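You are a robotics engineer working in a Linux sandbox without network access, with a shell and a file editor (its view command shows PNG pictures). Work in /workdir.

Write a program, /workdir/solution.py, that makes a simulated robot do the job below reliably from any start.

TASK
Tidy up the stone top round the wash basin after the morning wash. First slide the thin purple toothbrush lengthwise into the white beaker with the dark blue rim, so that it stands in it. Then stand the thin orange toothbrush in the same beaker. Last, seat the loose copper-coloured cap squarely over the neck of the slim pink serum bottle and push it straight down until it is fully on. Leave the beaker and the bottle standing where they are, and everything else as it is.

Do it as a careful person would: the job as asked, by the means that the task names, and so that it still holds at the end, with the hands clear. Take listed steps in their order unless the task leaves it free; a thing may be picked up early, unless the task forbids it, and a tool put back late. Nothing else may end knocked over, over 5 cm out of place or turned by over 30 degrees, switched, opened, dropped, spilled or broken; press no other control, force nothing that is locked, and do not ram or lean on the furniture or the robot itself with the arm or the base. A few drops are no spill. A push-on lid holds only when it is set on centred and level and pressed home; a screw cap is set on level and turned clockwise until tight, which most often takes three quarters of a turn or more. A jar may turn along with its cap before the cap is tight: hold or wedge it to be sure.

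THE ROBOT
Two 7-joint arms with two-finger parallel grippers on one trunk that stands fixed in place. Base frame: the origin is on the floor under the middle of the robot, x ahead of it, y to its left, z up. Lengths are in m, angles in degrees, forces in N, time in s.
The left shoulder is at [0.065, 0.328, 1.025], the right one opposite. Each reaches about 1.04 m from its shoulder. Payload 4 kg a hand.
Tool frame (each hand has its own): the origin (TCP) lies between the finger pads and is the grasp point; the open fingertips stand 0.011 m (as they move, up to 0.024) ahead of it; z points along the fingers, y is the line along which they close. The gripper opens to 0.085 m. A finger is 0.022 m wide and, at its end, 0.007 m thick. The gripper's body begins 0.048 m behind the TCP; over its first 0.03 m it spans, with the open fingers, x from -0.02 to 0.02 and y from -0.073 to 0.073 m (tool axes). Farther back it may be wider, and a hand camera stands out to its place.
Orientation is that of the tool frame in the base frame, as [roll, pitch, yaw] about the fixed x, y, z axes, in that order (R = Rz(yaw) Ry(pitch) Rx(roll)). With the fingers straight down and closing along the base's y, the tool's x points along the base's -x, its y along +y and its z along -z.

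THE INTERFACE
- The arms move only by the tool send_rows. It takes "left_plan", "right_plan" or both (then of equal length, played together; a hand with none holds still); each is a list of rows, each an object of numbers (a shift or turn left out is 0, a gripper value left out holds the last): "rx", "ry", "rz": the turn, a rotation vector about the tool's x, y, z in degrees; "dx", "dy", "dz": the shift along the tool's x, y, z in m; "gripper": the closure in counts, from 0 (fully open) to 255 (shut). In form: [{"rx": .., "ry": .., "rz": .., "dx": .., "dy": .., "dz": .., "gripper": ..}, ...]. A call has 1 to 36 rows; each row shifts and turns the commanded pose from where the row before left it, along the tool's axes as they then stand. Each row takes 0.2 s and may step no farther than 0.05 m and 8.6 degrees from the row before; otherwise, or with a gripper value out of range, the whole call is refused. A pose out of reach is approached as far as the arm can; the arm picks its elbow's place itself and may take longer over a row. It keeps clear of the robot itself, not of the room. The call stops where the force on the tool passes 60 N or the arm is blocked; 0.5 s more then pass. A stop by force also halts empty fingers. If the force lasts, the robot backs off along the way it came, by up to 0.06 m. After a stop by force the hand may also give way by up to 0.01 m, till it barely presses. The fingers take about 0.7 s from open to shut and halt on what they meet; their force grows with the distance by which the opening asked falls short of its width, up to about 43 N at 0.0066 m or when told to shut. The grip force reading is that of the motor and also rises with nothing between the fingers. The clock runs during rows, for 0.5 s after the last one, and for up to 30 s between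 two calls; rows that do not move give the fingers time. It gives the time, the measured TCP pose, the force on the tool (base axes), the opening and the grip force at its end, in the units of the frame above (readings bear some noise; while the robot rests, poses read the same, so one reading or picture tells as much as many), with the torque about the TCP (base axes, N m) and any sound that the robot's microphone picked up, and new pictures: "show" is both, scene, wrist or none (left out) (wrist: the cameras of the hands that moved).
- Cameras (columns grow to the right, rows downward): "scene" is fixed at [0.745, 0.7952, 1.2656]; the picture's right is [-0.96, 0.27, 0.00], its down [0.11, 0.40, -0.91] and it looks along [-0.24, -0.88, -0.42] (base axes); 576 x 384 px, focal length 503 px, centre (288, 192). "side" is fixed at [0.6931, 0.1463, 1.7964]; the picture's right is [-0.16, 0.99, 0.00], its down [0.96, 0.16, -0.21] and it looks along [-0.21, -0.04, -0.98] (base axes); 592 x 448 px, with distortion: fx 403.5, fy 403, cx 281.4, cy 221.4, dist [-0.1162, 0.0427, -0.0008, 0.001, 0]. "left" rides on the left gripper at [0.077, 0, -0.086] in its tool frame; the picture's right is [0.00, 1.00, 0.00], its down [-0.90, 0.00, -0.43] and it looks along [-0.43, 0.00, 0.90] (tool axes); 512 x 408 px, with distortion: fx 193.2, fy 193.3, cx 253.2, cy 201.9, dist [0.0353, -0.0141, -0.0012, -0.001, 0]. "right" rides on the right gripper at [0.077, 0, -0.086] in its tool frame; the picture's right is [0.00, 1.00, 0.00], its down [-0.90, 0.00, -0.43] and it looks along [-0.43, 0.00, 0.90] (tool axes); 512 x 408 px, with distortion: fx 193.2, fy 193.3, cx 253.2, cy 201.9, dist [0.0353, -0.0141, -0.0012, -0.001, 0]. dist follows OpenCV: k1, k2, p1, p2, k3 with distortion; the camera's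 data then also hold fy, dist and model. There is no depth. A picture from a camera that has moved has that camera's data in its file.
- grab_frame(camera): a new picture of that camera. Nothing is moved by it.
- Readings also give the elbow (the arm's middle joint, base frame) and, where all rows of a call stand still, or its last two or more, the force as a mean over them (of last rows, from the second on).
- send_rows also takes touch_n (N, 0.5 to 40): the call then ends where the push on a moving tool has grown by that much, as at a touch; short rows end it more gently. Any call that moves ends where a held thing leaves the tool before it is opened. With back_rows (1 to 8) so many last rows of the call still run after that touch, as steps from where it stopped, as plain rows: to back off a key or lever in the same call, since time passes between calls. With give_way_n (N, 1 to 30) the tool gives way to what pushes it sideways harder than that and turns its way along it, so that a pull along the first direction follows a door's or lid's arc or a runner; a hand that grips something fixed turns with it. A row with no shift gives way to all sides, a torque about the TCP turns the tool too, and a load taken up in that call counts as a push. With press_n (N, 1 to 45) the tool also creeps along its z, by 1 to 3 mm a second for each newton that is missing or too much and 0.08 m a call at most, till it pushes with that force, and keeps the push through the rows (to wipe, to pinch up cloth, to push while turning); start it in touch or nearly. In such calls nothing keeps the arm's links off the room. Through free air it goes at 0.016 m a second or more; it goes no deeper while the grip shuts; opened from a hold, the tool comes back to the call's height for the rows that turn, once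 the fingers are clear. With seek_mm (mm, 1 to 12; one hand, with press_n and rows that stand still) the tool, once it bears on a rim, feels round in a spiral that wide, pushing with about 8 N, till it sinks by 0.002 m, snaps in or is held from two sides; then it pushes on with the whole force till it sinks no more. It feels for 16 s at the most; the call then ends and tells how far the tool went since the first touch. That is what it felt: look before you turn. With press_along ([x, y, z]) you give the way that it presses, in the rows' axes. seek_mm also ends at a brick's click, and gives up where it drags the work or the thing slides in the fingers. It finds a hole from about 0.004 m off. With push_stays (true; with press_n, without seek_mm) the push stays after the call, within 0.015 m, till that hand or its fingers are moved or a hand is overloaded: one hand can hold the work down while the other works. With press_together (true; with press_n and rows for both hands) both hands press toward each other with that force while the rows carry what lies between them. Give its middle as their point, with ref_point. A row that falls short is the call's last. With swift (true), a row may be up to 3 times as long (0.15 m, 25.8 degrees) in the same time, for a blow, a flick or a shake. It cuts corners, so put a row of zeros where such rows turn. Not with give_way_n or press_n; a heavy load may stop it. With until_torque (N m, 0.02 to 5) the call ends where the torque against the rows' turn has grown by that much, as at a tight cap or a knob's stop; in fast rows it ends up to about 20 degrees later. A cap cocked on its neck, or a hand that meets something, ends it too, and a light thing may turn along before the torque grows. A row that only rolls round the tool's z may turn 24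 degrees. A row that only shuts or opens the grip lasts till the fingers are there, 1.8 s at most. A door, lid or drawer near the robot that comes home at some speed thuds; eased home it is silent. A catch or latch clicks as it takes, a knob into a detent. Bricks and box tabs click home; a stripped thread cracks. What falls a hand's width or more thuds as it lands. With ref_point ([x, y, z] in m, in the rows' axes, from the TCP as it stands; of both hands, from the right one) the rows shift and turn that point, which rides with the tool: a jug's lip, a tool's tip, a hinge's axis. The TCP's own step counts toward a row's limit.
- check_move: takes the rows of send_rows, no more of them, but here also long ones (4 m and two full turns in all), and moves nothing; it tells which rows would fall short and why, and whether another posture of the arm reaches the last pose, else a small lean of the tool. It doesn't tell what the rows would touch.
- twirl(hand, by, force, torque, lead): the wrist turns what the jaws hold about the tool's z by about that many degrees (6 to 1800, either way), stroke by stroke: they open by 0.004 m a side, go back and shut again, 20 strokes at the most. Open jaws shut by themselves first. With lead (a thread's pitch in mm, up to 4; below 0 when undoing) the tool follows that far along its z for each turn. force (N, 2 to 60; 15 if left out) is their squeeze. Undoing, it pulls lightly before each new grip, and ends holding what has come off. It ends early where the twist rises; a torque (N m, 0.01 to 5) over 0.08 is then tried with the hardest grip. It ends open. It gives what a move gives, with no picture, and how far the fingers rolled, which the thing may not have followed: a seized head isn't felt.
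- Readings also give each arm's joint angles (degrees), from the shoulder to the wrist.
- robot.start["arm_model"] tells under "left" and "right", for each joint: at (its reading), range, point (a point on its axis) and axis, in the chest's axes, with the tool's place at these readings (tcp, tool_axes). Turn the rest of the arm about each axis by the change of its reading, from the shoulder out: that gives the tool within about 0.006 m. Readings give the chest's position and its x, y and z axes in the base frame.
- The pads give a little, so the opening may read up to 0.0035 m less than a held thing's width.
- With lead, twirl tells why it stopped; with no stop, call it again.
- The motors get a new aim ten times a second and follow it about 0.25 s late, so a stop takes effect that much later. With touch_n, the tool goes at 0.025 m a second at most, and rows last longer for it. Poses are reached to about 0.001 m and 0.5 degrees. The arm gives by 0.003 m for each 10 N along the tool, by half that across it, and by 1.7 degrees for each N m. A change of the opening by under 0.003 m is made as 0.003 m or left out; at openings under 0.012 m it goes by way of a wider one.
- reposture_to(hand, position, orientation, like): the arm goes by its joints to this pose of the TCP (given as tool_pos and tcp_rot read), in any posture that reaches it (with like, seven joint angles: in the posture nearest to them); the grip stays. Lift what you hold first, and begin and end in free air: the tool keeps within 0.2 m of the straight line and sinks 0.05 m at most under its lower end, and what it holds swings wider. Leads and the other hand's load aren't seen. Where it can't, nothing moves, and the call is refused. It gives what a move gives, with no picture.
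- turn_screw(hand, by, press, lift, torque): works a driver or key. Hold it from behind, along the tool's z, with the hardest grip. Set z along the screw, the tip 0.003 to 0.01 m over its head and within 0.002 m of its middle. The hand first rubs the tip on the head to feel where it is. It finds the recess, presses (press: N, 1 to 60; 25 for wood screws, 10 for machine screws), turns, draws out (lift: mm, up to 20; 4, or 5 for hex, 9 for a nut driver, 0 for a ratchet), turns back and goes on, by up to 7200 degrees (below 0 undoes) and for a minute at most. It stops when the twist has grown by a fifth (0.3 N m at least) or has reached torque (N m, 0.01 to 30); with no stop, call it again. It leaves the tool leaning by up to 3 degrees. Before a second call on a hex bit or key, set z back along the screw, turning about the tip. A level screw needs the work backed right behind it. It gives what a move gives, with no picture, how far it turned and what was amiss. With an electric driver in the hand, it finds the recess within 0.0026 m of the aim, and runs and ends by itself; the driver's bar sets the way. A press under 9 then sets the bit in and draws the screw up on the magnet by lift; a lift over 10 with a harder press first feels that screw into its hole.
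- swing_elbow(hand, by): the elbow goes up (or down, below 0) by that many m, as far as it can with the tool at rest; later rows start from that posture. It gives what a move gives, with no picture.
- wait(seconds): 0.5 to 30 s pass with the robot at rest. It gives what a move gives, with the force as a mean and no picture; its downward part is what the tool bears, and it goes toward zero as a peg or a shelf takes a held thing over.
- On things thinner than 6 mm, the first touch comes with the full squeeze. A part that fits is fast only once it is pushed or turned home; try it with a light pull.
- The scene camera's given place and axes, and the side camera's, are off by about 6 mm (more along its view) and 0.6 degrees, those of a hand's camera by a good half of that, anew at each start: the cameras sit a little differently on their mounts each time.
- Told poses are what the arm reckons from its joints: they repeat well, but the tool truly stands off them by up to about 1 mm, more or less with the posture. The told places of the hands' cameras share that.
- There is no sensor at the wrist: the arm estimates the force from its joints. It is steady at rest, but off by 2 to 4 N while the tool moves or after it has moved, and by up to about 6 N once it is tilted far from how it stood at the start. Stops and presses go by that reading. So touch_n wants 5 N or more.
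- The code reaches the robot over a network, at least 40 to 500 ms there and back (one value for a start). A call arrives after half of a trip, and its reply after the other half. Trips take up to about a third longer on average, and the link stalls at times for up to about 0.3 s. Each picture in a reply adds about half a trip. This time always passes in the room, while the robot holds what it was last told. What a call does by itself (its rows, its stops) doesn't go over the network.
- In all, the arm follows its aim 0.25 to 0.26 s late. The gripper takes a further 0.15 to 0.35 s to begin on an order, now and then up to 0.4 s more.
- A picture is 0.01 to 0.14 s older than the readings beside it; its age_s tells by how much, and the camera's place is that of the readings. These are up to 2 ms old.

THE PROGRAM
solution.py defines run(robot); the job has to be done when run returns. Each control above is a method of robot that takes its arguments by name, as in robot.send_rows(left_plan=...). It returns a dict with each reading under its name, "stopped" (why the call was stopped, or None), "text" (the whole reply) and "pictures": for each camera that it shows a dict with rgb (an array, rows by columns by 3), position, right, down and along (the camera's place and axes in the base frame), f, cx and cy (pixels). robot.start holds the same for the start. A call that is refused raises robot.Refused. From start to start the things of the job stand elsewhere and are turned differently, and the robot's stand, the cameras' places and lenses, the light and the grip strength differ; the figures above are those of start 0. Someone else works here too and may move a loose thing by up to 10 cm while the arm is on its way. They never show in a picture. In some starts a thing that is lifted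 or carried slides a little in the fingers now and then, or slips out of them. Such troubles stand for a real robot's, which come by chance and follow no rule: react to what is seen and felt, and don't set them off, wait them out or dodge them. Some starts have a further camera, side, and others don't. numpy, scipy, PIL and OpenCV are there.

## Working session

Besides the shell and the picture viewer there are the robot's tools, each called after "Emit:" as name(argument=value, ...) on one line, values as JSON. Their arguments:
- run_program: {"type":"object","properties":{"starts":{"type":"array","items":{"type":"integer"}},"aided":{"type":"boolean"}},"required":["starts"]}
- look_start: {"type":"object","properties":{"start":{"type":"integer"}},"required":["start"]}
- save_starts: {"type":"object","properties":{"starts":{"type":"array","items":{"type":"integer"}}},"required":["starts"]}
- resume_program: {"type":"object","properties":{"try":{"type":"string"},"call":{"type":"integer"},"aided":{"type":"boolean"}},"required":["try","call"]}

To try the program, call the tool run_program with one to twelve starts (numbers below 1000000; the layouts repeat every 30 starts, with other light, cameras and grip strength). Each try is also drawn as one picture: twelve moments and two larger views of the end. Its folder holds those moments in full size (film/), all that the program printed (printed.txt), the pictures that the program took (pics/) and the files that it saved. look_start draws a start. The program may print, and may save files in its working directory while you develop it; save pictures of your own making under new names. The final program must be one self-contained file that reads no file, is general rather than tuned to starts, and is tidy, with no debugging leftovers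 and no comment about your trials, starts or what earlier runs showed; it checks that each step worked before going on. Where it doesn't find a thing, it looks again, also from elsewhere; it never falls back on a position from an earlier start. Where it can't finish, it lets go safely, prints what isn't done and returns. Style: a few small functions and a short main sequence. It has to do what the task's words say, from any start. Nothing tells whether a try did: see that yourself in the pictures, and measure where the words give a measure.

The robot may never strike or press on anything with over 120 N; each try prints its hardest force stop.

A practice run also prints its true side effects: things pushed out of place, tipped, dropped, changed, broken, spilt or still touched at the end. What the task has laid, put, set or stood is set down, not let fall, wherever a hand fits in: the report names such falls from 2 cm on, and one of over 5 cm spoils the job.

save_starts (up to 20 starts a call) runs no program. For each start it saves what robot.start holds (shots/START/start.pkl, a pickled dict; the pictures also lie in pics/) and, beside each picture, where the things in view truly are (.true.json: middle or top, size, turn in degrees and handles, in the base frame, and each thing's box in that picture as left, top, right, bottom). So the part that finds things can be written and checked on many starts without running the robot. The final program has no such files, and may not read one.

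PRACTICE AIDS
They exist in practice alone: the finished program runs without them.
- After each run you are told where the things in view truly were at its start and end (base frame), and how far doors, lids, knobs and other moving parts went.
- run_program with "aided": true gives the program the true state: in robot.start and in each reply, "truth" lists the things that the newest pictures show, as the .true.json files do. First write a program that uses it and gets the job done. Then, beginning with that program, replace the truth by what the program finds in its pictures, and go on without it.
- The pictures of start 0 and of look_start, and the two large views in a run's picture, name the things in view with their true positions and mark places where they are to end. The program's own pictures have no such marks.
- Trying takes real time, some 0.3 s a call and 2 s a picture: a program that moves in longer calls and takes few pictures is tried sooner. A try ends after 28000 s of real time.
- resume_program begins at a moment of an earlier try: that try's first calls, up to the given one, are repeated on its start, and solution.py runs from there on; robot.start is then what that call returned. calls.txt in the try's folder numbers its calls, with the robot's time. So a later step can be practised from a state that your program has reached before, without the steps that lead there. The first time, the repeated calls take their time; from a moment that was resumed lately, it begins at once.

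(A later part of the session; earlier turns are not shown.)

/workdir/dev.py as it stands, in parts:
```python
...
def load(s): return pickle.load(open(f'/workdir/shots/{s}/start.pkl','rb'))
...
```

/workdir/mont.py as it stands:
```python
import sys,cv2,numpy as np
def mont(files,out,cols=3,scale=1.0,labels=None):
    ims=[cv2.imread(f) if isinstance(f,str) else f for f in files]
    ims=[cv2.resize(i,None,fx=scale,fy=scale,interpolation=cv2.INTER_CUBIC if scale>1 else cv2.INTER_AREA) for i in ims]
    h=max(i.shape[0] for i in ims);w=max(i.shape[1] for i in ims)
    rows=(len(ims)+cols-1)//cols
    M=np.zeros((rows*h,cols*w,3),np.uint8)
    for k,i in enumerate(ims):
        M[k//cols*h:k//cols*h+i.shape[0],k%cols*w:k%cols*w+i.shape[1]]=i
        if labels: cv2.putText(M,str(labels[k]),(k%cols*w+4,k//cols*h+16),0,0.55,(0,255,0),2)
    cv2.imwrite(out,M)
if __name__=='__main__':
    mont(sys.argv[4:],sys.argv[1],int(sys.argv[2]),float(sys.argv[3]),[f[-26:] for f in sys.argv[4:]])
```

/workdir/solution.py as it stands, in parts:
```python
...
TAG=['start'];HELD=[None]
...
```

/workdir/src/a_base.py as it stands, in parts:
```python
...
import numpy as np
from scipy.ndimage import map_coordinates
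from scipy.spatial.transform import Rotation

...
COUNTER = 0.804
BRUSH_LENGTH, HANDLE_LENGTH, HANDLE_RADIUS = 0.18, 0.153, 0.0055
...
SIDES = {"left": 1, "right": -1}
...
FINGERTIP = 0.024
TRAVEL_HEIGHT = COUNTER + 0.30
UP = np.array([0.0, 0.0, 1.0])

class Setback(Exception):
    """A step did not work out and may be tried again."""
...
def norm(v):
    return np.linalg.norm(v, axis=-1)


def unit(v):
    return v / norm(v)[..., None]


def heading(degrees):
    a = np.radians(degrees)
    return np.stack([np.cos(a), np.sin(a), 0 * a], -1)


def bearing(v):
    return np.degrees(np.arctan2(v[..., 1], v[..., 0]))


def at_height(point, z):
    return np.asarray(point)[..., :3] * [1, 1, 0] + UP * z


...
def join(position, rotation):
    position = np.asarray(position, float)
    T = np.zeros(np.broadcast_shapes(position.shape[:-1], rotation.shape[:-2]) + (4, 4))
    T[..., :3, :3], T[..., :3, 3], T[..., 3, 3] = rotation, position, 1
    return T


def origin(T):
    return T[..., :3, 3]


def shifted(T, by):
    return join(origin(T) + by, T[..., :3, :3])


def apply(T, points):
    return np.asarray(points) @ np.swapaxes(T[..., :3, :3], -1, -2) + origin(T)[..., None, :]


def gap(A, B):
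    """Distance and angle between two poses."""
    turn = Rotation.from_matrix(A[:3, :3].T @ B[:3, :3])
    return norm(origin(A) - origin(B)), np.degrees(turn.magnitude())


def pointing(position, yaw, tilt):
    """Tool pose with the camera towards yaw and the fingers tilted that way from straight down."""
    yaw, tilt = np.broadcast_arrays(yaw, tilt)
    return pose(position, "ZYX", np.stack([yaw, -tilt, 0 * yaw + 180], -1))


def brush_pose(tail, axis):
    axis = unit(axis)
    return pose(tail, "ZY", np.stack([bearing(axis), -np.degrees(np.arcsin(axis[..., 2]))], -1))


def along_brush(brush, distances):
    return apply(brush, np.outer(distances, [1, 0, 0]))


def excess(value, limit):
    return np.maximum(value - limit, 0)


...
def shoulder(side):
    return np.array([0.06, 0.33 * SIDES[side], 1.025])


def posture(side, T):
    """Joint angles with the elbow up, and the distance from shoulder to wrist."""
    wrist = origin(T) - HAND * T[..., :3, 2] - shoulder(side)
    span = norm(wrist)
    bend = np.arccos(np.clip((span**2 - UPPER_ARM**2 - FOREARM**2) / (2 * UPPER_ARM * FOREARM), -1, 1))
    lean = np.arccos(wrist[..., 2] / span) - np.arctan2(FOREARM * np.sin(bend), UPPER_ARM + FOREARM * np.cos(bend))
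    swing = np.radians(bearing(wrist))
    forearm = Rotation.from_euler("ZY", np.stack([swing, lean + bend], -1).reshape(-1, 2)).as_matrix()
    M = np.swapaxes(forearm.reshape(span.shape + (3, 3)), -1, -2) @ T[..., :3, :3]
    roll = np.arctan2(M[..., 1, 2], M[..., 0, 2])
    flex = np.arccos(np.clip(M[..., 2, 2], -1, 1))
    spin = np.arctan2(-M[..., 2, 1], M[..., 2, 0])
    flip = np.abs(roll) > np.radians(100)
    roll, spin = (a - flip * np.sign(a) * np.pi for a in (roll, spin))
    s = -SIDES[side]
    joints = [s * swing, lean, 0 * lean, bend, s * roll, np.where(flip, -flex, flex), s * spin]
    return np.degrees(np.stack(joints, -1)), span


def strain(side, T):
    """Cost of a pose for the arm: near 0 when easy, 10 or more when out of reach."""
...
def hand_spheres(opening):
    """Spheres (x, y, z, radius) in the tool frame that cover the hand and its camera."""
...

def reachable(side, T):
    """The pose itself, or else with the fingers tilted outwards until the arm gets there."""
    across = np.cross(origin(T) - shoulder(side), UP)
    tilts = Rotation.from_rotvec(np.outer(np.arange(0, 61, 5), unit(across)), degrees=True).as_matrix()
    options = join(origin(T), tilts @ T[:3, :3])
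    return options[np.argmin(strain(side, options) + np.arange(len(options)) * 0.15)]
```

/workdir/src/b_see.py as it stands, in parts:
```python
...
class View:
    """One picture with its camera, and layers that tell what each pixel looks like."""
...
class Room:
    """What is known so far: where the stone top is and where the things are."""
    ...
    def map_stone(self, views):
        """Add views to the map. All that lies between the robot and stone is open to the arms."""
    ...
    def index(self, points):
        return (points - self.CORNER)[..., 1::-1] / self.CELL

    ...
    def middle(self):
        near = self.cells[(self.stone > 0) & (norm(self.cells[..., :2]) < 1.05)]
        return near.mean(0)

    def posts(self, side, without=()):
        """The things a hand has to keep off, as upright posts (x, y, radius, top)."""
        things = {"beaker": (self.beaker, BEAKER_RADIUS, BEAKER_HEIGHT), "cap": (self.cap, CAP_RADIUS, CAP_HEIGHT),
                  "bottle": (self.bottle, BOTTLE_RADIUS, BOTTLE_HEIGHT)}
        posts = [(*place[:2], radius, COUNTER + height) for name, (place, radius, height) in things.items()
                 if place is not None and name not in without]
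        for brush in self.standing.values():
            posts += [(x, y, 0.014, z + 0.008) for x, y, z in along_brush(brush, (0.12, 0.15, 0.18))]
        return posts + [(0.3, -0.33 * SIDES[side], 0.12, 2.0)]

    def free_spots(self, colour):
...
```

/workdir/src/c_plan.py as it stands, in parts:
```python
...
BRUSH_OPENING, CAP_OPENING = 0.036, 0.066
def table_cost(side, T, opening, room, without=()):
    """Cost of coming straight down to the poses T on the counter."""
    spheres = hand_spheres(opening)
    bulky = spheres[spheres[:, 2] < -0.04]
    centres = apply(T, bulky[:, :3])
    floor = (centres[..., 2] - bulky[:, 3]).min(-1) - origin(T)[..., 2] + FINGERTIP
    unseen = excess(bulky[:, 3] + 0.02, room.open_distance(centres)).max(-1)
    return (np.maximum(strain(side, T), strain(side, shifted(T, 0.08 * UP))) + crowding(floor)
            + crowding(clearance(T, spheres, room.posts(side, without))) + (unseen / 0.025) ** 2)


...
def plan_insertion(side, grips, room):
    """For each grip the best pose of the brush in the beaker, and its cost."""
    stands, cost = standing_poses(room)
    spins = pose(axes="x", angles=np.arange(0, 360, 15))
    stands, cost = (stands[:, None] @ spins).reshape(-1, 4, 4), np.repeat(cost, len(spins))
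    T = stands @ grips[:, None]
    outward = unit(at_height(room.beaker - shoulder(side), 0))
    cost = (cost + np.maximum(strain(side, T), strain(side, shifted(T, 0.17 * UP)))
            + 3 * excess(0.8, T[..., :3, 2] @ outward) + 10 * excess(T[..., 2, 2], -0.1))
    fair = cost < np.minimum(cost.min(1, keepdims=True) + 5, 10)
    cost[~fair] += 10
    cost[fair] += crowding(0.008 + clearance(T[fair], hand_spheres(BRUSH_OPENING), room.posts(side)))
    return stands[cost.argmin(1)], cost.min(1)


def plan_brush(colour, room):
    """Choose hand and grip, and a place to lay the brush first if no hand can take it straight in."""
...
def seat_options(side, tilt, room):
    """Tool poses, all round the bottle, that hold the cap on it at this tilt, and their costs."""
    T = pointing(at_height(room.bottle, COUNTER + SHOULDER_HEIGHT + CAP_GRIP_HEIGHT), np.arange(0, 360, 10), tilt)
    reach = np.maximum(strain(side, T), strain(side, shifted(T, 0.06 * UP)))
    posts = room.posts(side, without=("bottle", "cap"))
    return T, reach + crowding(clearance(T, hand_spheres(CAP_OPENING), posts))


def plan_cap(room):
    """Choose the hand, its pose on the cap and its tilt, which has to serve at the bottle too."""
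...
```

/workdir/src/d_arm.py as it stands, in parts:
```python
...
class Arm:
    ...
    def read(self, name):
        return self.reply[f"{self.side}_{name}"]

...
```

View /workdir/start0/pics/000_scene.png

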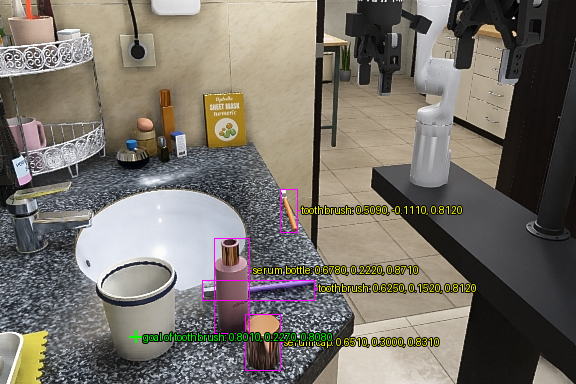

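View /workdir/start0/pics/000_side.png

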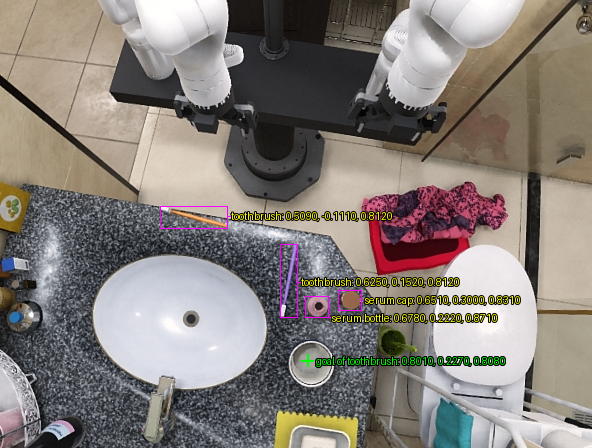

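```bash
cd /workdir && ls runs runs/005_start1 runs/005_start4 && cat runs/005_start1/printed.txt | cut -c1-260 && echo ---- && cat runs/005_start4/printed.txt | cut -c1-260
```

```text
runs:
003_start0
004_start0
005_start1
005_start4

runs/005_start1:
calls.txt
film
film.png
log.pkl
pics
printed.txt
solution.py

runs/005_start4:
calls.txt
film
film.png
log.pkl
pics
printed.txt
solution.py
  8.6 repo l [0.2998, 0.3302, 1.13] F[-3.4, -2.9, -0.6] op0.0853 q[-2, -10, -1, 100, 0, 90, 0]  
  9.8 send l [0.3006, 0.3299, 1.1298] F[-3.7, -2.1, -0.8] op0.0853 q[-2, -10, -1, 100, 0, 89, 1]  
  19.8 repo r [0.4831, -0.2267, 1.1341] F[1.5, -0.3, 1.2] op0.0853 q[-31, -4, -53, 102, 17, 51, -39]  
  21.0 send r [0.484, -0.2281, 1.1341] F[1.4, -0.5, 2.0] op0.0853 q[-32, -5, -52, 103, 17, 49, -38]  
  28.3 repo r [0.53, 0.0694, 1.1336] F[-0.2, -0.9, 1.7] op0.0853 q[88, 41, 75, 63, -20, 71, -36]  
  29.5 send r [0.5297, 0.0683, 1.1348] F[0.3, -0.2, 1.3] op0.0853 q[88, 41, 75, 63, -20, 71, -36]  
PLAN purple left 0.3 False
  34.7 repo r [0.2992, -0.3301, 1.1303] F[0.8, -1.9, 0.9] op0.0853 q[1, -10, 1, 100, 0, 90, 0]  
  35.8 send r [0.3003, -0.3304, 1.1293] F[0.2, -1.2, 0.9] op0.0853 q[1, -10, 1, 100, 0, 90, 0]  
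  37.2 send l [0.3004, 0.3299, 1.1298] F[-1.4, -1.1, -1.2] op0.0359 q[-2, -10, -1, 100, 0, 89, 0]  
  40.3 repo l [0.5646, -0.0533, 1.1029] F[-0.5, -2.2, -1.4] op0.0359 q[24, 37, -30, 48, 20, 82, 10]  
  42.3 send l [0.5638, -0.0529, 0.999] F[-0.8, -2.1, 0.2] op0.0359 q[26, 46, -27, 48, 21, 83, 10]  
  44.4 send l [0.5643, -0.0532, 0.8988] F[-2.4, -1.6, -1.3] op0.0359 q[26, 54, -28, 52, 22, 77, 9]  
  48.2 send l [0.5645, -0.0532, 0.8283] F[-1.5, -1.1, 0.3] op0.0359 q[26, 58, -26, 57, 24, 69, 7]  
  49.8 send l [0.5648, -0.0525, 0.8291] F[-2.2, -2.4, 0.4] op0.0099 q[26, 58, -26, 58, 24, 68, 7]  
INHAND shut purple 49.8 [-45.3  -0.3  17. ] 0.1
  51.8 send l [0.5647, -0.0532, 0.9186] F[-1.6, 0.2, -2.6] op0.0099 q[27, 53, -27, 50, 21, 80, 9]  
  54.3 send l [0.5648, -0.0531, 1.1043] F[-0.7, -1.7, -1.6] op0.0099 q[24, 37, -31, 48, 21, 83, 10]  
INHAND up purple 54.3 [-45.7   0.1  16.8] -1.1
  60.6 repo l [0.8062, 0.2745, 1.1134] F[1.0, -4.2, -2.0] op0.0099 q[5, 28, 2, 99, 3, -22, 0]  
  61.8 send l [0.8072, 0.2737, 1.1131] F[1.2, -3.5, -1.9] op0.0099 q[6, 29, 2, 99, 2, -21, 1]  
INHAND over purple 61.8 [-46.7  -1.1  16.1] -0.7
  63.5 send l [0.8062, 0.2741, 1.0741] F[-0.5, -4.7, -2.3] op0.0099 q[5, 32, 2, 101, 2, -28, 1]  
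  68.3 send l [0.79, 0.2695, 0.9732] F[0.5, -5.1, -2.2] op0.0099 q[8, 42, 4, 108, 0, -45, 1]  
INHAND in purple 68.3 [-46.7  -1.   16.3] -0.8
  72.7 send l [0.7896, 0.2704, 0.9455] F[1.1, -4.0, -1.1] op0.0099 q[7, 46, 4, 109, 1, -49, 0] stopped in row 17 (left hand): the force on the tool changed by as much as was asked; the commanded pose now l 
INHAND down purple 72.7 [-46.   -0.3  16.1] -0.3
touched True {'name': 'toothbrush', 'centre': [0.793, 0.274, 0.897], 'size': [0.18, 0.011, 0.016], 'yaw': -21.0, 'tilt': 74, 'foot_top_z': [0.808, 0.986], 't': 72.7}
  74.3 send l [0.7896, 0.2703, 0.9454] F[1.0, -4.1, -1.6] op0.0356 q[7, 46, 4, 109, 1, -49, 0]  
  75.9 send l [0.7412, 0.2735, 0.9792] F[1.0, -3.9, -2.7] op0.0356 q[7, 38, 4, 118, 1, -51, 1]  
  78.0 send l [0.7418, 0.2738, 1.0698] F[1.9, -3.8, -2.8] op0.0356 q[7, 26, 4, 114, 1, -35, 1]  
  79.3 send l [0.7413, 0.2738, 1.1042] F[1.0, -4.5, -4.2] op0.0356 q[7, 23, 4, 112, 2, -29, 1]  
  85.4 repo l [0.7163, 0.2904, 1.1039] F[0.6, -2.2, -1.5] op0.0356 q[3, 34, 1, 51, -1, 73, 0]  
  86.8 send l [0.7164, 0.2902, 1.0733] F[-1.3, -1.9, 0.3] op0.0356 q[4, 34, 1, 56, 0, 69, 0]  
STAND {'name': 'toothbrush', 'centre': [0.805, 0.281, 0.887], 'size': [0.18, 0.011, 0.016], 'yaw': -9.0, 'tilt': 55, 'foot_top_z': [0.808, 0.965], 't': 86.8} [-0.034  0.003  0.009] plan [-0.018 -0.004  0.004] -20
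PLAN orange right 2.3 False
  88.9 send l [0.716, 0.2902, 1.1045] F[-2.0, -3.4, -2.4] op0.0356 q[4, 34, 1, 50, 0, 74, 0]  
  91.8 repo l [0.2993, 0.3302, 1.1296] F[-0.5, -0.1, 0.2] op0.0356 q[1, -10, 1, 100, 0, 89, 0]  
  93.0 send l [0.3004, 0.3296, 1.13] F[-1.5, 0.2, -0.7] op0.0356 q[1, -10, 1, 100, 0, 90, 0]  
  94.6 send r [0.3006, -0.3296, 1.1294] F[-0.1, -0.4, -0.1] op0.0359 q[1, -10, 1, 100, 0, 90, 0]  
  98.1 repo r [0.6019, -0.4278, 1.1038] F[0.4, -2.5, 1.9] op0.0359 q[12, 41, 61, 49, -37, 104, -53]  
  100.1 send r [0.6021, -0.4273, 0.9984] F[-0.1, -0.8, 1.0] op0.0359 q[18, 44, 61, 67, -37, 88, -47]  
  102.1 send r [0.6014, -0.4282, 0.8991] F[0.8, -1.5, 2.1] op0.0359 q[18, 49, 58, 78, -42, 75, -42]  
  105.9 send r [0.6019, -0.4279, 0.828] F[0.3, -1.1, 1.6] op0.0359 q[18, 54, 55, 82, -46, 67, -40]  
  107.4 send r [0.6018, -0.4276, 0.8277] F[0.2, -1.0, 1.7] op0.0099 q[18, 54, 55, 82, -46, 67, -39]  
INHAND shut orange 107.4 [-45.9  -0.   15.6] 0.1
  109.4 send r [0.6018, -0.4277, 0.9179] F[0.3, -1.4, 0.5] op0.0099 q[18, 48, 59, 76, -41, 77, -44]  
  112.0 send r [0.6012, -0.4275, 1.1047] F[1.1, -0.7, 1.2] op0.0099 q[12, 41, 60, 49, -36, 104, -53]  
INHAND up orange 112.0 [-45.8   0.4  15.5] 0.2
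Traceback (most recent call last):
  File "solution.py", line 622, in run
    do_brush(arms,room,'purple');do_brush(arms,room,'orange');do_cap(arms,room)
                                 ~~~~~~~~^^^^^^^^^^^^^^^^^^^^
  File "solution.py", line 565, in do_brush
    arm.travel(shifted(mouth,0.04*UP-0.0*back));shot(arm,c+'_over','scene');inhand(arm,c,'over')
    ~~~~~~~~~~^^^^^^^^^^^^^^^^^^^^^^^^^^^^^^^^^
  File "solution.py", line 468, in travel
    self.reply = self.robot.reposture_to(
                 ~~~~~~~~~~~~~~~~~~~~~~~^
  File "solution.py", line 520, in f
    r=getattr(s.r,name)(**k);s.note(r,name,k);return r
Refused: it found no way there; nothing moved
----
  1.7 send l [0.4736, 0.2668, 1.1036] F[0.7, -0.2, -0.3] op0.0851 q[-12, 16, -28, 78, 8, 87, 163]  
  10.7 repo l [0.3, 0.3302, 1.1296] F[0.6, -0.7, 0.4] op0.0851 q[0, -10, 0, 100, 0, 90, 0]  
  11.9 send l [0.2999, 0.3303, 1.1308] F[0.9, -0.7, 0.8] op0.0851 q[0, -10, 0, 100, 0, 90, 0]  
  22.1 repo r [0.4809, -0.2022, 1.1341] F[-1.1, 3.7, 0.2] op0.0851 q[-34, -4, -59, 102, 18, 50, -39]  
  23.3 send r [0.4809, -0.2022, 1.134] F[-1.0, 3.6, 0.1] op0.0851 q[-34, -4, -59, 102, 18, 50, -39]  
  31.4 repo r [0.5126, 0.0963, 1.1339] F[-2.2, 2.1, -0.5] op0.0851 q[91, 53, 99, 62, -45, 81, -23]  
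  32.6 send r [0.5141, 0.096, 1.134] F[-1.9, 2.4, -1.4] op0.0851 q[91, 54, 99, 62, -45, 81, -24]  
PLAN purple left 0.6 False
  38.2 repo r [0.3, -0.3299, 1.1303] F[-1.4, 1.5, -0.3] op0.0851 q[0, -10, 1, 100, 0, 90, 0]  
  39.4 send r [0.3001, -0.3299, 1.1302] F[-2.4, 1.7, -0.1] op0.0851 q[0, -10, 1, 100, 0, 89, 0]  
  41.0 send l [0.2999, 0.3303, 1.1307] F[0.3, 0.2, 0.0] op0.0359 q[0, -10, 0, 100, 0, 90, 0]  
  46.5 repo l [0.5413, 0.0998, 1.1036] F[0.6, -0.4, 0.8] op0.0359 q[45, 35, 45, 53, -24, 99, -92]  
  48.5 send l [0.5402, 0.1002, 0.999] F[-0.4, -0.6, 1.1] op0.0359 q[49, 36, 45, 72, -25, 81, -89]  
  50.6 send l [0.5404, 0.0999, 0.8986] F[0.9, -0.4, 0.1] op0.0359 q[49, 42, 42, 82, -29, 66, -85]  
  54.4 send l [0.5405, 0.0989, 0.8282] F[0.6, -1.1, 1.6] op0.0359 q[48, 47, 40, 86, -33, 58, -82]  
  56.0 send l [0.5406, 0.0989, 0.8283] F[0.8, -1.0, 1.7] op0.0101 q[48, 47, 40, 86, -33, 58, -82]  
INHAND shut purple 56.0 [-45.3   0.   16.1] 0.3
  58.0 send l [0.541, 0.0991, 0.9183] F[0.7, -0.7, -0.7] op0.0101 q[49, 41, 43, 80, -28, 70, -86]  
  59.5 send l [0.5407, 0.0993, 1.0356] F[0.3, -0.3, 1.1] op0.0 q[49, 36, 46, 66, -24, 87, -90] stopped in row 6 (left hand): the held thing left the tool; the commanded pose is now the measured one thud
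SETBACK stopped in row 6 (left hand): the held thing left the tool; the commanded pose is now the measured one
{'name': 'toothbrush', 'centre': [0.509, 0.082, 0.809], 'size': [0.18, 0.011, 0.016], 'yaw': 107.0, 'tilt': 90, 'foot_top_z': [0.803, 0.814], 't': 59.5}
  61.7 send l [0.5404, 0.0999, 1.1002] F[-0.2, 0.2, 0.6] op0.0 q[46, 35, 45, 54, -24, 98, -92]  
PLAN purple right 3.4 False
  67.5 repo l [0.2999, 0.3296, 1.1304] F[-0.2, -0.8, 0.7] op0.0 q[1, -10, 1, 100, 0, 90, 0]  
  68.7 send l [0.3002, 0.3306, 1.1294] F[-0.7, -1.0, 0.2] op0.0 q[1, -10, 1, 100, 0, 89, 0]  
  70.0 send r [0.3001, -0.33, 1.1302] F[-1.5, 1.6, 1.4] op0.0355 q[0, -10, 1, 100, 0, 89, 0]  
  79.7 repo r [0.5153, 0.0614, 1.1041] F[-0.9, 1.3, 0.0] op0.0355 q[-3, 41, -35, 71, 140, -70, -82]  
  81.3 send r [0.5148, 0.0614, 1.034] F[-1.1, -0.2, 0.3] op0.0355 q[-4, 46, -35, 76, 140, -64, -75]  
  83.3 send r [0.5149, 0.0617, 0.9345] F[-0.7, -1.2, 0.1] op0.0355 q[-4, 54, -34, 82, 139, -55, -64]  
  87.1 send r [0.5148, 0.0611, 0.8643] F[-2.1, 0.1, 1.4] op0.0355 q[-4, 62, -34, 83, 139, -50, -58]  
  88.5 send r [0.5148, 0.061, 0.8643] F[-2.3, 0.3, 1.3] op0.0 q[-4, 62, -34, 83, 139, -50, -58]  
INHAND shut purple 88.5 [-37.1   0.6  46.4] -29.9
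  90.5 send r [0.5151, 0.0615, 0.954] F[0.0, 0.2, 0.0] op0.0 q[-4, 52, -34, 81, 139, -57, -66]  
  92.9 send r [0.5157, 0.0619, 1.1042] F[-2.1, 0.2, -1.1] op0.0 q[-3, 41, -35, 71, 140, -70, -82]  
INHAND up purple 92.9 [-245.3   -0.5  165.5] -29.9
  101.3 repo r [0.8362, 0.1532, 1.1156] F[-2.5, 2.2, -3.0] op0.0 q[30, 50, 0, 49, -5, 15, -10]  
  102.5 send r [0.8362, 0.1531, 1.1155] F[-1.3, 0.2, -2.1] op0.0 q[31, 50, 0, 49, -6, 14, -11]  
INHAND over purple 102.5 [-425.1   13.7 -158.7] -25.5
  104.2 send r [0.8356, 0.1532, 1.0755] F[-1.6, 1.3, -3.7] op0.0 q[30, 51, -2, 53, -5, 9, -9]  
  109.0 send r [0.8228, 0.1659, 0.976] F[-1.1, 1.3, -3.6] op0.0 q[32, 56, 0, 61, -6, -4, -10]  
INHAND in purple 109.0 [-297.   -10.4 -212.3] -25.5
  113.4 send r [0.8231, 0.1669, 0.943] F[-2.2, 3.1, -1.0] op0.0 q[31, 59, -2, 62, -5, -8, -10]  
INHAND down purple 113.4 [-268.6  -19.7 -226.5] -25.4
touched False {'name': 'toothbrush', 'centre': [0.509, 0.082, 0.809], 'size': [0.18, 0.011, 0.016], 'yaw': 107.0, 'tilt': 90, 'foot_top_z': [0.803, 0.814], 't': 113.4}
  115.0 send r [0.8232, 0.167, 0.9432] F[-2.1, 2.3, -1.4] op0.0359 q[31, 59, -2, 62, -5, -8, -10]  
  116.6 send r [0.7851, 0.142, 0.984] F[-2.7, 1.4, -2.6] op0.0359 q[31, 50, -3, 74, -5, -10, -10]  
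  118.6 send r [0.7854, 0.142, 1.0741] F[-2.2, 1.7, -3.3] op0.0359 q[30, 45, -4, 76, -4, -18, -10]  
  120.0 send r [0.7854, 0.1418, 1.104] F[-0.8, 2.6, -4.3] op0.0359 q[29, 44, -5, 77, -3, -23, -10]  
  124.2 repo r [0.744, 0.1326, 1.1038] F[-0.8, 2.8, -1.7] op0.0359 q[33, 44, -1, 46, 0, 44, 0]  
  125.8 send r [0.744, 0.1324, 1.0391] F[-2.3, 4.1, -1.5] op0.0359 q[33, 48, 0, 47, 1, 44, 0]  
STAND {'name': 'toothbrush', 'centre': [0.509, 0.082, 0.809], 'size': [0.18, 0.011, 0.016], 'yaw': 107.0, 'tilt': 90, 'foot_top_z': [0.803, 0.814], 't': 125.8} [-0.339 -0.121 -0.085] plan [-0.012  0.013  0.004] -80
PLAN orange right 1.5 False
  127.3 send r [0.744, 0.1324, 1.0392] F[-2.4, 4.1, -1.6] op0.0359 q[33, 48, 0, 47, 1, 44, 0]  
  128.9 send r [0.7443, 0.1325, 1.1036] F[-2.7, 1.1, -0.8] op0.0359 q[33, 44, -1, 46, 1, 44, 0]  
  134.1 repo r [0.6164, -0.5348, 1.1034] F[-3.0, 3.2, 1.5] op0.0359 q[-36, 43, -50, 41, 34, 99, 86]  
  136.1 send r [0.616, -0.5351, 0.999] F[-2.3, 1.9, 1.0] op0.0359 q[-38, 48, -47, 52, 33, 89, 84]  
  138.2 send r [0.6163, -0.5349, 0.8988] F[-1.0, 2.0, 0.8] op0.0359 q[-40, 53, -46, 64, 37, 76, 79]  
  142.1 send r [0.6164, -0.5345, 0.8276] F[-2.1, 1.2, 2.3] op0.0359 q[-40, 58, -45, 69, 40, 68, 76]  
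  143.6 send r [0.6163, -0.5344, 0.8282] F[-1.9, 1.9, 2.6] op0.0101 q[-40, 58, -45, 69, 40, 68, 76]  
INHAND shut orange 143.6 [31.8  0.3 16.1] 0.1
  145.6 send r [0.6164, -0.5344, 0.9181] F[-2.1, 2.2, -1.2] op0.0101 q[-39, 52, -46, 62, 36, 78, 80]  
  148.2 send r [0.616, -0.5355, 1.1041] F[-2.8, 1.8, 0.0] op0.0101 q[-35, 44, -49, 40, 34, 99, 87]  
INHAND up orange 148.2 [32.5 -0.4 24.6] -9.0
Traceback (most recent call last):
  File "solution.py", line 622, in run
    do_brush(arms,room,'purple');do_brush(arms,room,'orange');do_cap(arms,room)
                                 ~~~~~~~~^^^^^^^^^^^^^^^^^^^^
  File "solution.py", line 565, in do_brush
    arm.travel(shifted(mouth,0.04*UP-0.0*back));shot(arm,c+'_over','scene');inhand(arm,c,'over')
    ~~~~~~~~~~^^^^^^^^^^^^^^^^^^^^^^^^^^^^^^^^^
  File "solution.py", line 468, in travel
    self.reply = self.robot.reposture_to(
                 ~~~~~~~~~~~~~~~~~~~~~~~^
  File "solution.py", line 520, in f
    r=getattr(s.r,name)(**k);s.note(r,name,k);return r
Refused: it found no way there; nothing moved
```

```bash
cd /workdir && cat > tmp/fk.py <<'EOF'
import sys;sys.path.insert(0,'.')
import dev
exec(open('src/a_base.py').read())
np.set_printoptions(precision=3,suppress=True,linewidth=200)
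st=dev.load(0);M=st['arm_model']
print(M['right'].keys() if isinstance(M['right'],dict) else type(M['right']))
print(M['right'])
EOF
python3 tmp/fk.py
```

```text
dict_keys(['at', 'range', 'point', 'axis', 'slides', 'tcp', 'tool_axes'])
{'at': [44.13, 17.23, 0.55, 78.6, -0.16, 84.14, 136.43], 'range': [[-175.0, 175.0], [-126.0, 126.0], [-175.0, 175.0], [2.0, 145.0], [-175.0, 175.0], [-117.0, 117.0], [-175.0, 175.0]], 'point': [[0.06, -0.33, -0.1284], [0.0637, -0.3339, 0.0], [0.1129, -0.295, 0.2009], [0.1532, -0.247, 0.4019], [0.299, -0.0995, 0.3807], [0.3752, -0.0267, 0.3699], [0.3752, -0.0265, 0.2025]], 'axis': [[0.0, 0.0, 1.0], [-0.6963, 0.7177, 0.0], [-0.2126, -0.2062, -0.9551], [-0.6897, 0.7241, -0.0029], [-0.7206, -0.6859, 0.1015], [-0.6895, 0.7243, 0.0], [-0.0004, -0.0004, 1.0]], 'slides': [False, False, False, False, False, False, False], 'tcp': [0.3752, -0.0264, 0.0604], 'tool_axes': [[-1.0, -0.0003, -0.0004], [-0.0003, 1.0, 0.0004], [0.0004, 0.0004, -1.0]]}
```

```bash
cd /workdir && cat > tmp/fk.py <<'EOF'
import sys;sys.path.insert(0,'.')
import dev
exec(open('src/a_base.py').read())
np.set_printoptions(precision=2,suppress=True,linewidth=200)
st=dev.load(0)
def fk(side,q):
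    M=st['arm_model'][side];T=np.eye(4)
    for p,a,d in zip(np.array(M['point']),np.array(M['axis']),np.array(q)-M['at']):
        R=Rotation.from_rotvec(unit(a)*d,degrees=True).as_matrix();T=T@join(p-R@p,R)
    return shifted(T@join(M['tcp'],np.array(M['tool_axes']).T),[0,0,1.025])
for side in SIDES:
    print(st['arm_model'][side]['range'])
    for yaw,tilt in ((0,0),(60,0),(-60,20),(120,-20),(20,70)):
        T=pointing([0.6,0.1*SIDES[side],0.95],float(yaw),float(tilt))
        q=posture(side,T)[0]
        print(side,yaw,tilt,q,np.array(gap(T,fk(side,q))),[np.round(gap(T,fk(side,q*[1,1,1,1,a,1,b]))[1]) for a,b in((1,-1),(-1,1),(-1,-1))])
EOF
python3 tmp/fk.py
```

```text
[[-175.0, 175.0], [-126.0, 126.0], [-175.0, 175.0], [2.0, 145.0], [-175.0, 175.0], [-117.0, 117.0], [-175.0, 175.0]]
left 0 0 [23.07 42.13  0.   62.16  0.   75.71 23.07] [ 0.   46.14] [np.float64(0.0), np.float64(46.0), np.float64(0.0)]
left 60 0 [23.07 42.13  0.   62.16  0.   75.71 83.07] [  0.   166.14] [np.float64(0.0), np.float64(166.0), np.float64(0.0)]
left -60 20 [ 15.85  32.29   0.    84.13  18.02  50.36 -54.09] [ 0.15 88.3 ] [np.float64(36.0), np.float64(108.0), np.float64(0.0)]
left 120 -20 [ 15.85  32.29   0.    84.13  18.02  50.36 125.91] [ 0.15 88.3 ] [np.float64(36.0), np.float64(108.0), np.float64(0.0)]
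left 20 70 [ 51.01  42.2    0.   111.11 -97.66  63.71 151.72] [  0.55 142.02] [np.float64(165.0), np.float64(57.0), np.float64(0.0)]
[[-175.0, 175.0], [-126.0, 126.0], [-175.0, 175.0], [2.0, 145.0], [-175.0, 175.0], [-117.0, 117.0], [-175.0, 175.0]]
right 0 0 [23.07 42.13  0.   62.16 -0.   75.71 23.07] [ 0.   46.14] [np.float64(0.0), np.float64(46.0), np.float64(0.0)]
right 60 0 [ 23.07  42.13   0.    62.16  -0.    75.71 -36.93] [ 0.   73.86] [np.float64(0.0), np.float64(74.0), np.float64(0.0)]
right -60 20 [ 33.44  42.43   0.    65.11 -20.73  74.72  99.36] [  0.21 173.12] [np.float64(41.0), np.float64(161.0), np.float64(0.0)]
right 120 -20 [ 33.44  42.43   0.    65.11 -20.73  74.72 -80.64] [  0.21 173.12] [np.float64(41.0), np.float64(161.0), np.float64(0.0)]
right 20 70 [ 26.08  35.83   0.   134.91   6.54 -60.8   -1.12] [ 0.06 12.15] [np.float64(13.0), np.float64(2.0), np.float64(0.0)]
```

```bash
cd /workdir && python3 - <<'EOF'
import re
p='src/a_base.py';s=open(p).read()
s=s.replace("joints = [s * swing, lean, 0 * lean, bend, s * roll, np.where(flip, -flex, flex), s * spin]","joints = [s * swing, lean, 0 * lean, bend, -s * roll, np.where(flip, -flex, flex), -s * spin]")
s=s.replace("TRAVEL_HEIGHT = COUNTER + 0.30\n","")
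i=s.index("def reachable(")
s=s[:i]+'''def reachable(side, T):
    """The poses themselves, or else with the fingers tilted outwards just so far that the arm gets there."""
    across = unit(np.cross(origin(T) - shoulder(side), UP))
    for _ in range(70):
        far = posture(side, T)[1] > 0.715
        T = join(origin(T), Rotation.from_rotvec(across * far[..., None], degrees=True).as_matrix() @ T[..., :3, :3])
    return T


def tilting(direction):
    """The shortest turn from straight down to this direction."""
    axis = np.cross(-UP, direction)
    angle = np.arctan2(norm(axis), -direction[..., 2])
    return Rotation.from_rotvec(axis * (angle / np.maximum(norm(axis), 1e-9))[..., None]).as_matrix()


def winding(side, T, joint7):
    """The tool's yaw, in the turn that goes with this angle of the last joint."""
    yaw = bearing(tilting(T[:3, 2]).T @ T[:3, 0])
    about = bearing(origin(T) - shoulder(side)) - SIDES[side] * joint7
    return about + (yaw - about + 180) % 360 - 180


def route(side, start, joint7, goal, spheres, posts):
    """Poses along the way to a goal, no higher than it takes to pass well over the posts."""
    share = np.linspace(0, 1, 60)[:, None]
    yaw = np.linspace(winding(side, start, joint7), winding(side, goal, posture(side, goal)[0][6]), len(share))
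    turns = tilting(unit(start[:3, 2] * (1 - share) + goal[:3, 2] * share)) @ pointing((0, 0, 0), yaw, 0)[:, :3, :3]
    T = join(origin(start) * (1 - share) + origin(goal) * share, turns)
    centres = apply(T, spheres[:, :3])
    lift = np.zeros(len(T))
    for x, y, radius, top in posts + [(0, 0, 9, COUNTER + 0.02)]:
        near = norm(centres[..., :2] - (x, y)) < radius + spheres[:, 3] + 0.035
        lift = np.maximum(lift, (near * (top + 0.025 + spheres[:, 3] - centres[..., 2])).max(1))
    stride = norm(origin(goal) - origin(start)) + 0.002 * gap(start, goal)[1]
    lift = (lift - stride * np.abs(share - share.T)).max(1)
    return [*reachable(side, shifted(T, lift[:, None] * UP)), goal]
'''
open(p,'w').write(s)

p='src/b_see.py';s=open(p).read()
s=s.replace("def posts(self, side, without=()):","def posts(self, without=()):")
s=s.replace("        return posts + [(0.3, -0.33 * SIDES[side], 0.12, 2.0)]\n","        return posts\n")
open(p,'w').write(s)
p='src/c_plan.py';s=open(p).read()
s=s.replace("room.posts(side, without))","room.posts(without))").replace("room.posts(side)","room.posts()").replace("room.posts(side, without=","room.posts(without=")
open(p,'w').write(s)
EOF
cat > src/d_arm.py <<'EOF'


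# ---------------------------------------------------------------- the arms

def rows_through(poses, step):
    """Rows that lead from the first pose along the others, in even steps of at most this length."""
    poses = np.array(poses)
    effort = [max(distance / step, angle / 6, 1e-6) for distance, angle in map(gap, poses, poses[1:])]
    knots = np.r_[0, np.cumsum(effort)]
    marks = np.linspace(0, knots[-1], int(np.ceil(knots[-1])) + 1)
    T = join(interp1d(knots, origin(poses), axis=0)(marks), Slerp(knots, Rotation.from_matrix(poses[:, :3, :3]))(marks).as_matrix())
    steps = np.linalg.inv(T[:-1]) @ T[1:]
    numbers = np.c_[origin(steps), Rotation.from_matrix(steps[:, :3, :3]).as_rotvec(degrees=True)]
    return [dict(zip(("dx", "dy", "dz", "rx", "ry", "rz"), row)) for row in numbers.tolist()]


class Arm:
    """One arm with its gripper and camera."""

    def __init__(self, robot, side, room):
        self.robot, self.side, self.room, self.reply = robot, side, room, robot.start
        self.load = np.zeros((0, 4))

    def read(self, name):
        return self.reply[f"{self.side}_{name}"]

    @property
    def pose(self):
        return pose(self.read("tool_pos"), "xyz", self.read("tcp_rot"))

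    def send(self, rows, **options):
        for first in range(0, len(rows), 36):
            self.reply = self.robot.send_rows(**{f"{self.side}_plan": rows[first:first + 36]}, **options)
            if self.reply["stopped"]:
                break
        return self.reply["stopped"]

    def move(self, *poses, step=0.025):
        """Go along these poses in straight lines."""
        stopped = self.send(rows_through([self.pose, *poses], step) + [{}, {}])
        if stopped or gap(self.pose, poses[-1])[0] > 0.015:
            raise Setback(stopped or "the arm fell short")

    def feel(self, goal, step=0.004, force=6):
        """Go slowly in a straight line and tell whether something was touched on the way."""
        return bool(self.send(rows_through([self.pose, goal], step), touch_n=force))

    def travel(self, goal):
        """Go to a pose, over the things that stand in the way, and keep the elbow up."""
        spheres = np.r_[hand_spheres(self.read("opening")), self.load]
        self.move(*route(self.side, self.pose, self.read("joint angles")[6], goal, spheres, self.room.posts()))
        if abs(self.read("joint angles")[2]) > 20:
            self.reply = self.robot.swing_elbow(hand=self.side, by=0.2)

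    def park(self):
        goal = pointing([0.3, 0.33 * SIDES[self.side], 1.13], 0.0, 0.0)
        if gap(self.pose, goal)[0] > 0.03:
            self.travel(goal)

    def grip(self, opening):
        self.send([{"gripper": int(np.clip(255 - opening * 2950, 0, 255))}])
        return self.read("opening")

    def look(self, camera=None):
        camera = camera or self.side
        return View(self.robot.grab_frame(camera=camera)["pictures"][camera])


def viewpoint(side, target, distance):
    """An easy pose from which the hand's camera sees the target ahead of the fingers."""
    yaw, tilt = np.array(list(product(range(-40, 41, 20), range(0, 66, 5)))).T
    T = pointing((0, 0, 0), bearing(target - shoulder(side)) + yaw, tilt)
    T = shifted(T, target - apply(T, [[0.077 - 0.25 * distance, 0, distance - 0.086]])[:, 0])
    cost = strain(side, T) + ((tilt - 20) / 30) ** 2 + (yaw / 60) ** 2 + 100 * excess(COUNTER + 0.21, origin(T)[:, 2])
    return T[cost.argmin()], cost.min()
EOF
sed -i 's/^from scipy.ndimage import map_coordinates/from scipy.interpolate import interp1d\nfrom scipy.ndimage import map_coordinates/; s/import Rotation$/import Rotation, Slerp/' src/a_base.py
cat > build.sh <<'EOF'
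#!/bin/sh
# usage: build.sh [aided|spy|final]
cd /workdir
case "$1" in
 aided) cat src/a_base.py src/b_see.py src/c_plan.py src/d_arm.py spy.py aided_main.py > solution.py;;
 spy) cat src/*.py spy.py spy_run.py > solution.py;;
 *) cat src/*.py > solution.py;;
esac
python3 -m py_compile solution.py && wc -l solution.py
EOF
chmod +x build.sh
cat > spy.py <<'EOF'

import pickle,time
LOG=[];TR={};TAG=['start'];HELD=[None];OUT=[]
def say(*a): OUT.append(' '.join(map(str,a)))
class Spy:
    """development wrapper: logs calls, pictures and truth"""
    def __init__(s,robot): s.r=robot;s.start=robot.start;s.Refused=robot.Refused;s.last=robot.start;s.n=0;s.note(robot.start,'start',{})
    def note(s,r,name,k):
        if 'left_tool_pos' in r: s.last=r
        for t in r.get('truth') or []:
            n={'white beaker':'beaker','serum bottle':'bottle','serum cap':'cap'}.get(t['name'])
            if t['name']=='toothbrush':
                both=[x for x in r['truth'] if x['name']=='toothbrush']
                n=('purple','orange')[both.index(t)] if len(both)==2 else min(('purple','orange'),key=lambda c:np.linalg.norm(np.array(TR[c]['centre'])-t['centre'])-(0.9 if c==HELD[0] and t['centre'][2]>0.83 and np.linalg.norm(np.array(TR[{'purple':'orange','orange':'purple'}[c]]['centre'])-t['centre'])>0.02 else 0) if c in TR else 9)
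            if n:
                if n in TR and n!=HELD[0]:
                    d=np.array(t.get('centre',t.get('top')))-TR[n].get('centre',TR[n].get('top'))
                    if np.linalg.norm(d)>0.003: say('CHANGE',n,np.round(d,3),'yaw',TR[n].get('yaw'),t.get('yaw'),'tilt',t.get('tilt'),'t',TR[n]['t'],s.last['t'],TAG[0])
                TR[n]=dict(t,t=s.last['t'])
        for cam,p in (r.get('pictures') or {}).items():
            q=dict(p);q['rgb']=cv2.imencode('.png',p['rgb'])[1]
            LOG.append(dict(cam=cam,pic=q,tag=TAG[0],truth=dict(TR),t=s.last['t'],read={a:b for a,b in s.last.items() if a.endswith(('_pos','_rot','opening'))}))
        if name not in('start','grab_frame'):
            h=k.get('hand') or ('left' if 'left_plan' in k else 'right')
            say(f"  #{s.n} {r['t']:.1f} {name[:5]} {h[0]} {r[h+'_tool_pos']} F{r[h+'_contact_force']} op{r[h+'_opening']} q{[int(x) for x in r[h+'_joint angles']]}",(r['stopped'] or '')[:110],r.get('heard') or '')
    def __getattr__(s,name):
        def f(**k):
            s.n+=1;r=getattr(s.r,name)(**k);s.note(r,name,k);return r
        return f
def dump():
    pickle.dump(LOG,open('log.pkl','wb'));open('trace.txt','w').write('\n'.join(OUT)+'\n')
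EOF
cat > aided_main.py <<'EOF'
def shot(arm,tag,*more):
    TAG[0]=tag
    for c in (None,)+more:
        if c is None or c in arm.robot.start['pictures']: v=arm.look(c)
    return v
def tbrush(c):
    t=TR[c];tilt=t['tilt'] if t['foot_top_z'][1]-t['foot_top_z'][0]>0.022 else 0
    u=heading(t['yaw'])*np.cos(np.radians(tilt))+UP*np.sin(np.radians(tilt))
    tail=np.array(t['centre'])-0.09*u
    if tilt<3: tail[2]=t['foot_top_z'][0]+HANDLE_RADIUS
    return brush_pose(tail,u)
def sync(room):
    for n in('beaker','bottle','cap'):
        if n in TR and not(n=='cap' and HELD[0]=='cap'): setattr(room,n,at_height(np.array(TR[n].get('centre',TR[n].get('top'))),COUNTER))
    for c in('purple','orange'):
        if c in room.standing: room.standing[c]=tbrush(c)
        else: room.lying[c]=tbrush(c)
def inhand(arm,c,tag):
    t=TR[c];p=np.linalg.inv(arm.pose)@np.r_[t['centre'],1]
    ax=arm.pose[:3,:3].T@tbrush(c)[:3,0] if c!='cap' else t['tilt']
    say('INHAND',tag,c,t['t'],np.round(p[:3]*1000,1),np.round(np.degrees(np.arctan2(ax[2],abs(ax[0]))),1) if c!='cap' else ax)
def use(arms,side):
    for a in arms.values():
        if a.side!=side: a.park()
    return arms[side]
def do_brush(arms,room,c):
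    for attempt in range(6):
        sync(room);(side,G,spot),cost=plan_brush(c,room);say('PLAN',c,side,round(cost,1),spot is not None)
        arm=use(arms,side);arm.grip(BRUSH_OPENING);B=room.lying[c];T=B@G
        arm.travel(shifted(T,0.07*UP));shot(arm,c+'_low')
        if gap(B,tbrush(c))[0]>0.004: continue
        arm.feel(T,0.005,8);shot(arm,c+'_at')
        if gap(B,tbrush(c))[0]>0.004: arm.move(shifted(T,0.07*UP));shot(arm,c+'_again');continue
        arm.grip(0);shot(arm,c+'_shut');HELD[0]=c;inhand(arm,c,'shut')
        if arm.read('opening')<0.004: say('EMPTY');arm.move(shifted(T,0.07*UP));HELD[0]=None;continue
        arm.load=np.c_[along_brush(np.linalg.inv(G),np.linspace(0,0.18,7)),np.full(7,0.02)]
        try:
            arm.move(shifted(T,0.07*UP));shot(arm,c+'_up');inhand(arm,c,'up')
            if spot is not None:
                arm.travel(shifted(spot@G,0.07*UP));shot(arm,c+'_lay','scene');inhand(arm,c,'lay')
                arm.feel(shifted(spot@G,0.001*UP));arm.grip(BRUSH_OPENING);arm.load=arm.load[:0];arm.move(shifted(arm.pose,0.07*UP));shot(arm,c+'_laid');HELD[0]=None;continue
            sync(room);S=plan_insertion(side,G[None],room)[0][0];T=S@G
            mouth=shifted(T,at_height(room.beaker-origin(S),0.13))
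            arm.travel(shifted(mouth,0.02*UP));shot(arm,c+'_over','scene','side');inhand(arm,c,'over')
            off=at_height(room.beaker-origin(tbrush(c)),0);say('tail off',np.round(off,3))
            arm.move(shifted(arm.pose,off-0.02*UP));arm.feel(shifted(T,0.04*UP+off),0.005);shot(arm,c+'_in','scene');inhand(arm,c,'in')
            touched=arm.feel(shifted(T,-0.015*UP+off),0.002,5);shot(arm,c+'_down');inhand(arm,c,'down');say('touched',touched,TR[c])
            arm.grip(BRUSH_OPENING);arm.load=arm.load[:0]
            arm.move(shifted(arm.pose,-0.05*T[:3,2]+0.02*UP));shot(arm,c+'_left');HELD[0]=None
            room.standing[c]=tbrush(c);del room.lying[c]
            arm.travel(viewpoint(side,room.beaker+0.1*UP,0.27)[0]);shot(arm,c+'_check','scene');say('STAND',TR[c],np.round(origin(tbrush(c))-room.beaker,3),'plan',np.round(origin(S)-room.beaker,3),round(bearing(S[:3,0])))
            return
        except Setback as e:
            say('SETBACK',e);arm.load=arm.load[:0];shot(arm,c+'_lost','scene','side');say(TR[c]);HELD[0]=None
            if arm.read('opening')>0.003 or TR[c]['foot_top_z'][0]<0.8: raise
def do_cap(arms,room):
    for attempt in range(4):
        sync(room);(side,T,tilt),cost=plan_cap(room);say('PLAN cap',side,round(cost,1),tilt)
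        arm=use(arms,side);C=room.cap.copy()
        arm.grip(CAP_OPENING)
        arm.travel(shifted(T,0.07*UP));shot(arm,'cap_low');sync(room)
        if norm(C-room.cap)>0.004: continue
        arm.feel(T,0.005,8);shot(arm,'cap_at');sync(room)
        if norm(C-room.cap)>0.004: arm.move(shifted(T,0.07*UP));continue
        arm.grip(0);shot(arm,'cap_shut');inhand(arm,'cap','shut');HELD[0]='cap'
        arm.load=np.c_[apply(np.linalg.inv(T),[room.cap+0.027*UP]),[0.035]];room.cap=None
        try:
            arm.move(shifted(T,0.07*UP));shot(arm,'cap_up');inhand(arm,'cap','up');sync(room)
            TT,cost=seat_options(side,tilt,room);S=TT[cost.argmin()]
            H=shifted(S,0.06*UP);fw=np.cross(UP,S[:3,1]);fw=unit(fw)*np.sign(fw@(S[:3,0]+S[:3,2]));B=room.bottle.copy()
            arm.travel(shifted(H,-0.04*fw+0.035*S[:3,1]));shot(arm,'neck_a');inhand(arm,'cap','a')
            arm.move(shifted(H,-0.04*fw-0.035*S[:3,1]));shot(arm,'neck_b')
            arm.move(shifted(H,-0.05*fw-0.015*UP));shot(arm,'neck_c');sync(room)
            off=at_height(room.bottle-np.array(TR['cap']['centre']),0)
            H=shifted(arm.pose,off-0.007*UP);arm.move(H);shot(arm,'neck_over','scene');inhand(arm,'cap','over');say(TR['cap'],TR['bottle'])
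            arm.feel(shifted(H,-0.045*UP),0.002);shot(arm,'seat');say(TR['cap'])
            if TR['cap']['foot_top_z'][0]>0.92: arm.send([{}]*2,press_n=10,seek_mm=5,press_along=(-arm.pose[2,:3]).tolist());say('SEEK',arm.reply['text'][-300:]);shot(arm,'seek');say(TR['cap'])
            for f in (15,25,35,45,45):
                arm.send([{}]*7,press_n=f,press_along=(-arm.pose[2,:3]).tolist())
                if arm.reply.get('heard'): break
            say('SNAP',f,arm.reply.get('heard'),arm.read('grasp_force'));shot(arm,'pressed');inhand(arm,'cap','pressed')
            arm.send([{}]*7,press_n=6,press_along=(-arm.pose[2,:3]).tolist())
            arm.grip(CAP_OPENING);arm.load=arm.load[:0];arm.send(rows_through([arm.pose,shifted(arm.pose,0.07*UP)],0.01));arm.travel(viewpoint(side,room.bottle+0.16*UP,0.2)[0]);shot(arm,'capped','scene');say('END',TR['cap'],TR['bottle'])
            return
        except Setback as e:
            say('SETBACK',e);arm.load=arm.load[:0];shot(arm,'cap_lost','scene','side');say(TR['cap']);HELD[0]=None
            if arm.read('opening')>0.03 or TR['cap']['tilt']>5: raise
def run(robot):
    robot=Spy(robot)
    try:
        room=Room();arms={s:Arm(robot,s,room) for s in SIDES}
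        room.map_stone([View(p) for p in robot.start['pictures'].values()])
        mid=room.middle();d=unit(at_height(mid,0));lat=np.cross(UP,d)
        side=min(SIDES,key=lambda s:norm(mid-shoulder(s)));arm=use(arms,side)
        for k in (-1,1):
            p=at_height(mid-0.24*d+0.15*k*lat,COUNTER+0.33)
            arm.travel(reachable(side,pointing(p,bearing(d),35.)));room.map_stone([shot(arm,'survey')])
        do_brush(arms,room,'purple');do_brush(arms,room,'orange');do_cap(arms,room)
    except Setback as e: print('GAVE UP',e)
    finally: dump()
EOF
./build.sh aided
python3 - <<'EOF'
import sys;sys.path.insert(0,'/workdir')
exec(open('/workdir/solution.py').read())
T=pointing([0.6,-0.5,0.9],120.,0.);G=pointing([0.8,0.2,1.1],30.,70.)
r=route('right',T,posture('right',T)[0][6],G,hand_spheres(0.01),[(0.8,0.2,0.05,0.91)])
print(np.round(posture('right',np.array(r))[0][::6]));print(len(rows_through([T,*r],0.025)));print(rows_through([T,T],0.02))
EOF
```

```text
651 solution.py
[[-17.  42.   0.  73.  -0.  66. 137.]
 [-12.  38.   0.  76.  -4.  62. 125.]
 [ -7.  35.   0.  79.  -9.  56. 113.]
 [ -1.  32.   0.  82. -13.  49. 101.]
 [  5.  31.   0.  84. -17.  41.  89.]
 [ 11.  30.   0.  85. -21.  32.  78.]
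 [ 17.  31.   0.  85. -23.  22.  66.]
 [ 24.  34.   0.  83. -22.  13.  52.]
 [ 29.  38.   0.  77.  -4.   6.  22.]
 [ 35.  44.   0.  68.  53.   5. -47.]
 [ 38.  50.   0.  57.  67.   8. -70.]]
31
[{'dx': -1.1102230246251565e-16, 'dy': 0.0, 'dz': 0.0, 'rx': -7.062250076880254e-31, 'ry': -2.7879908639966084e-31, 'rz': 2.1305676459529303e-16}]
```

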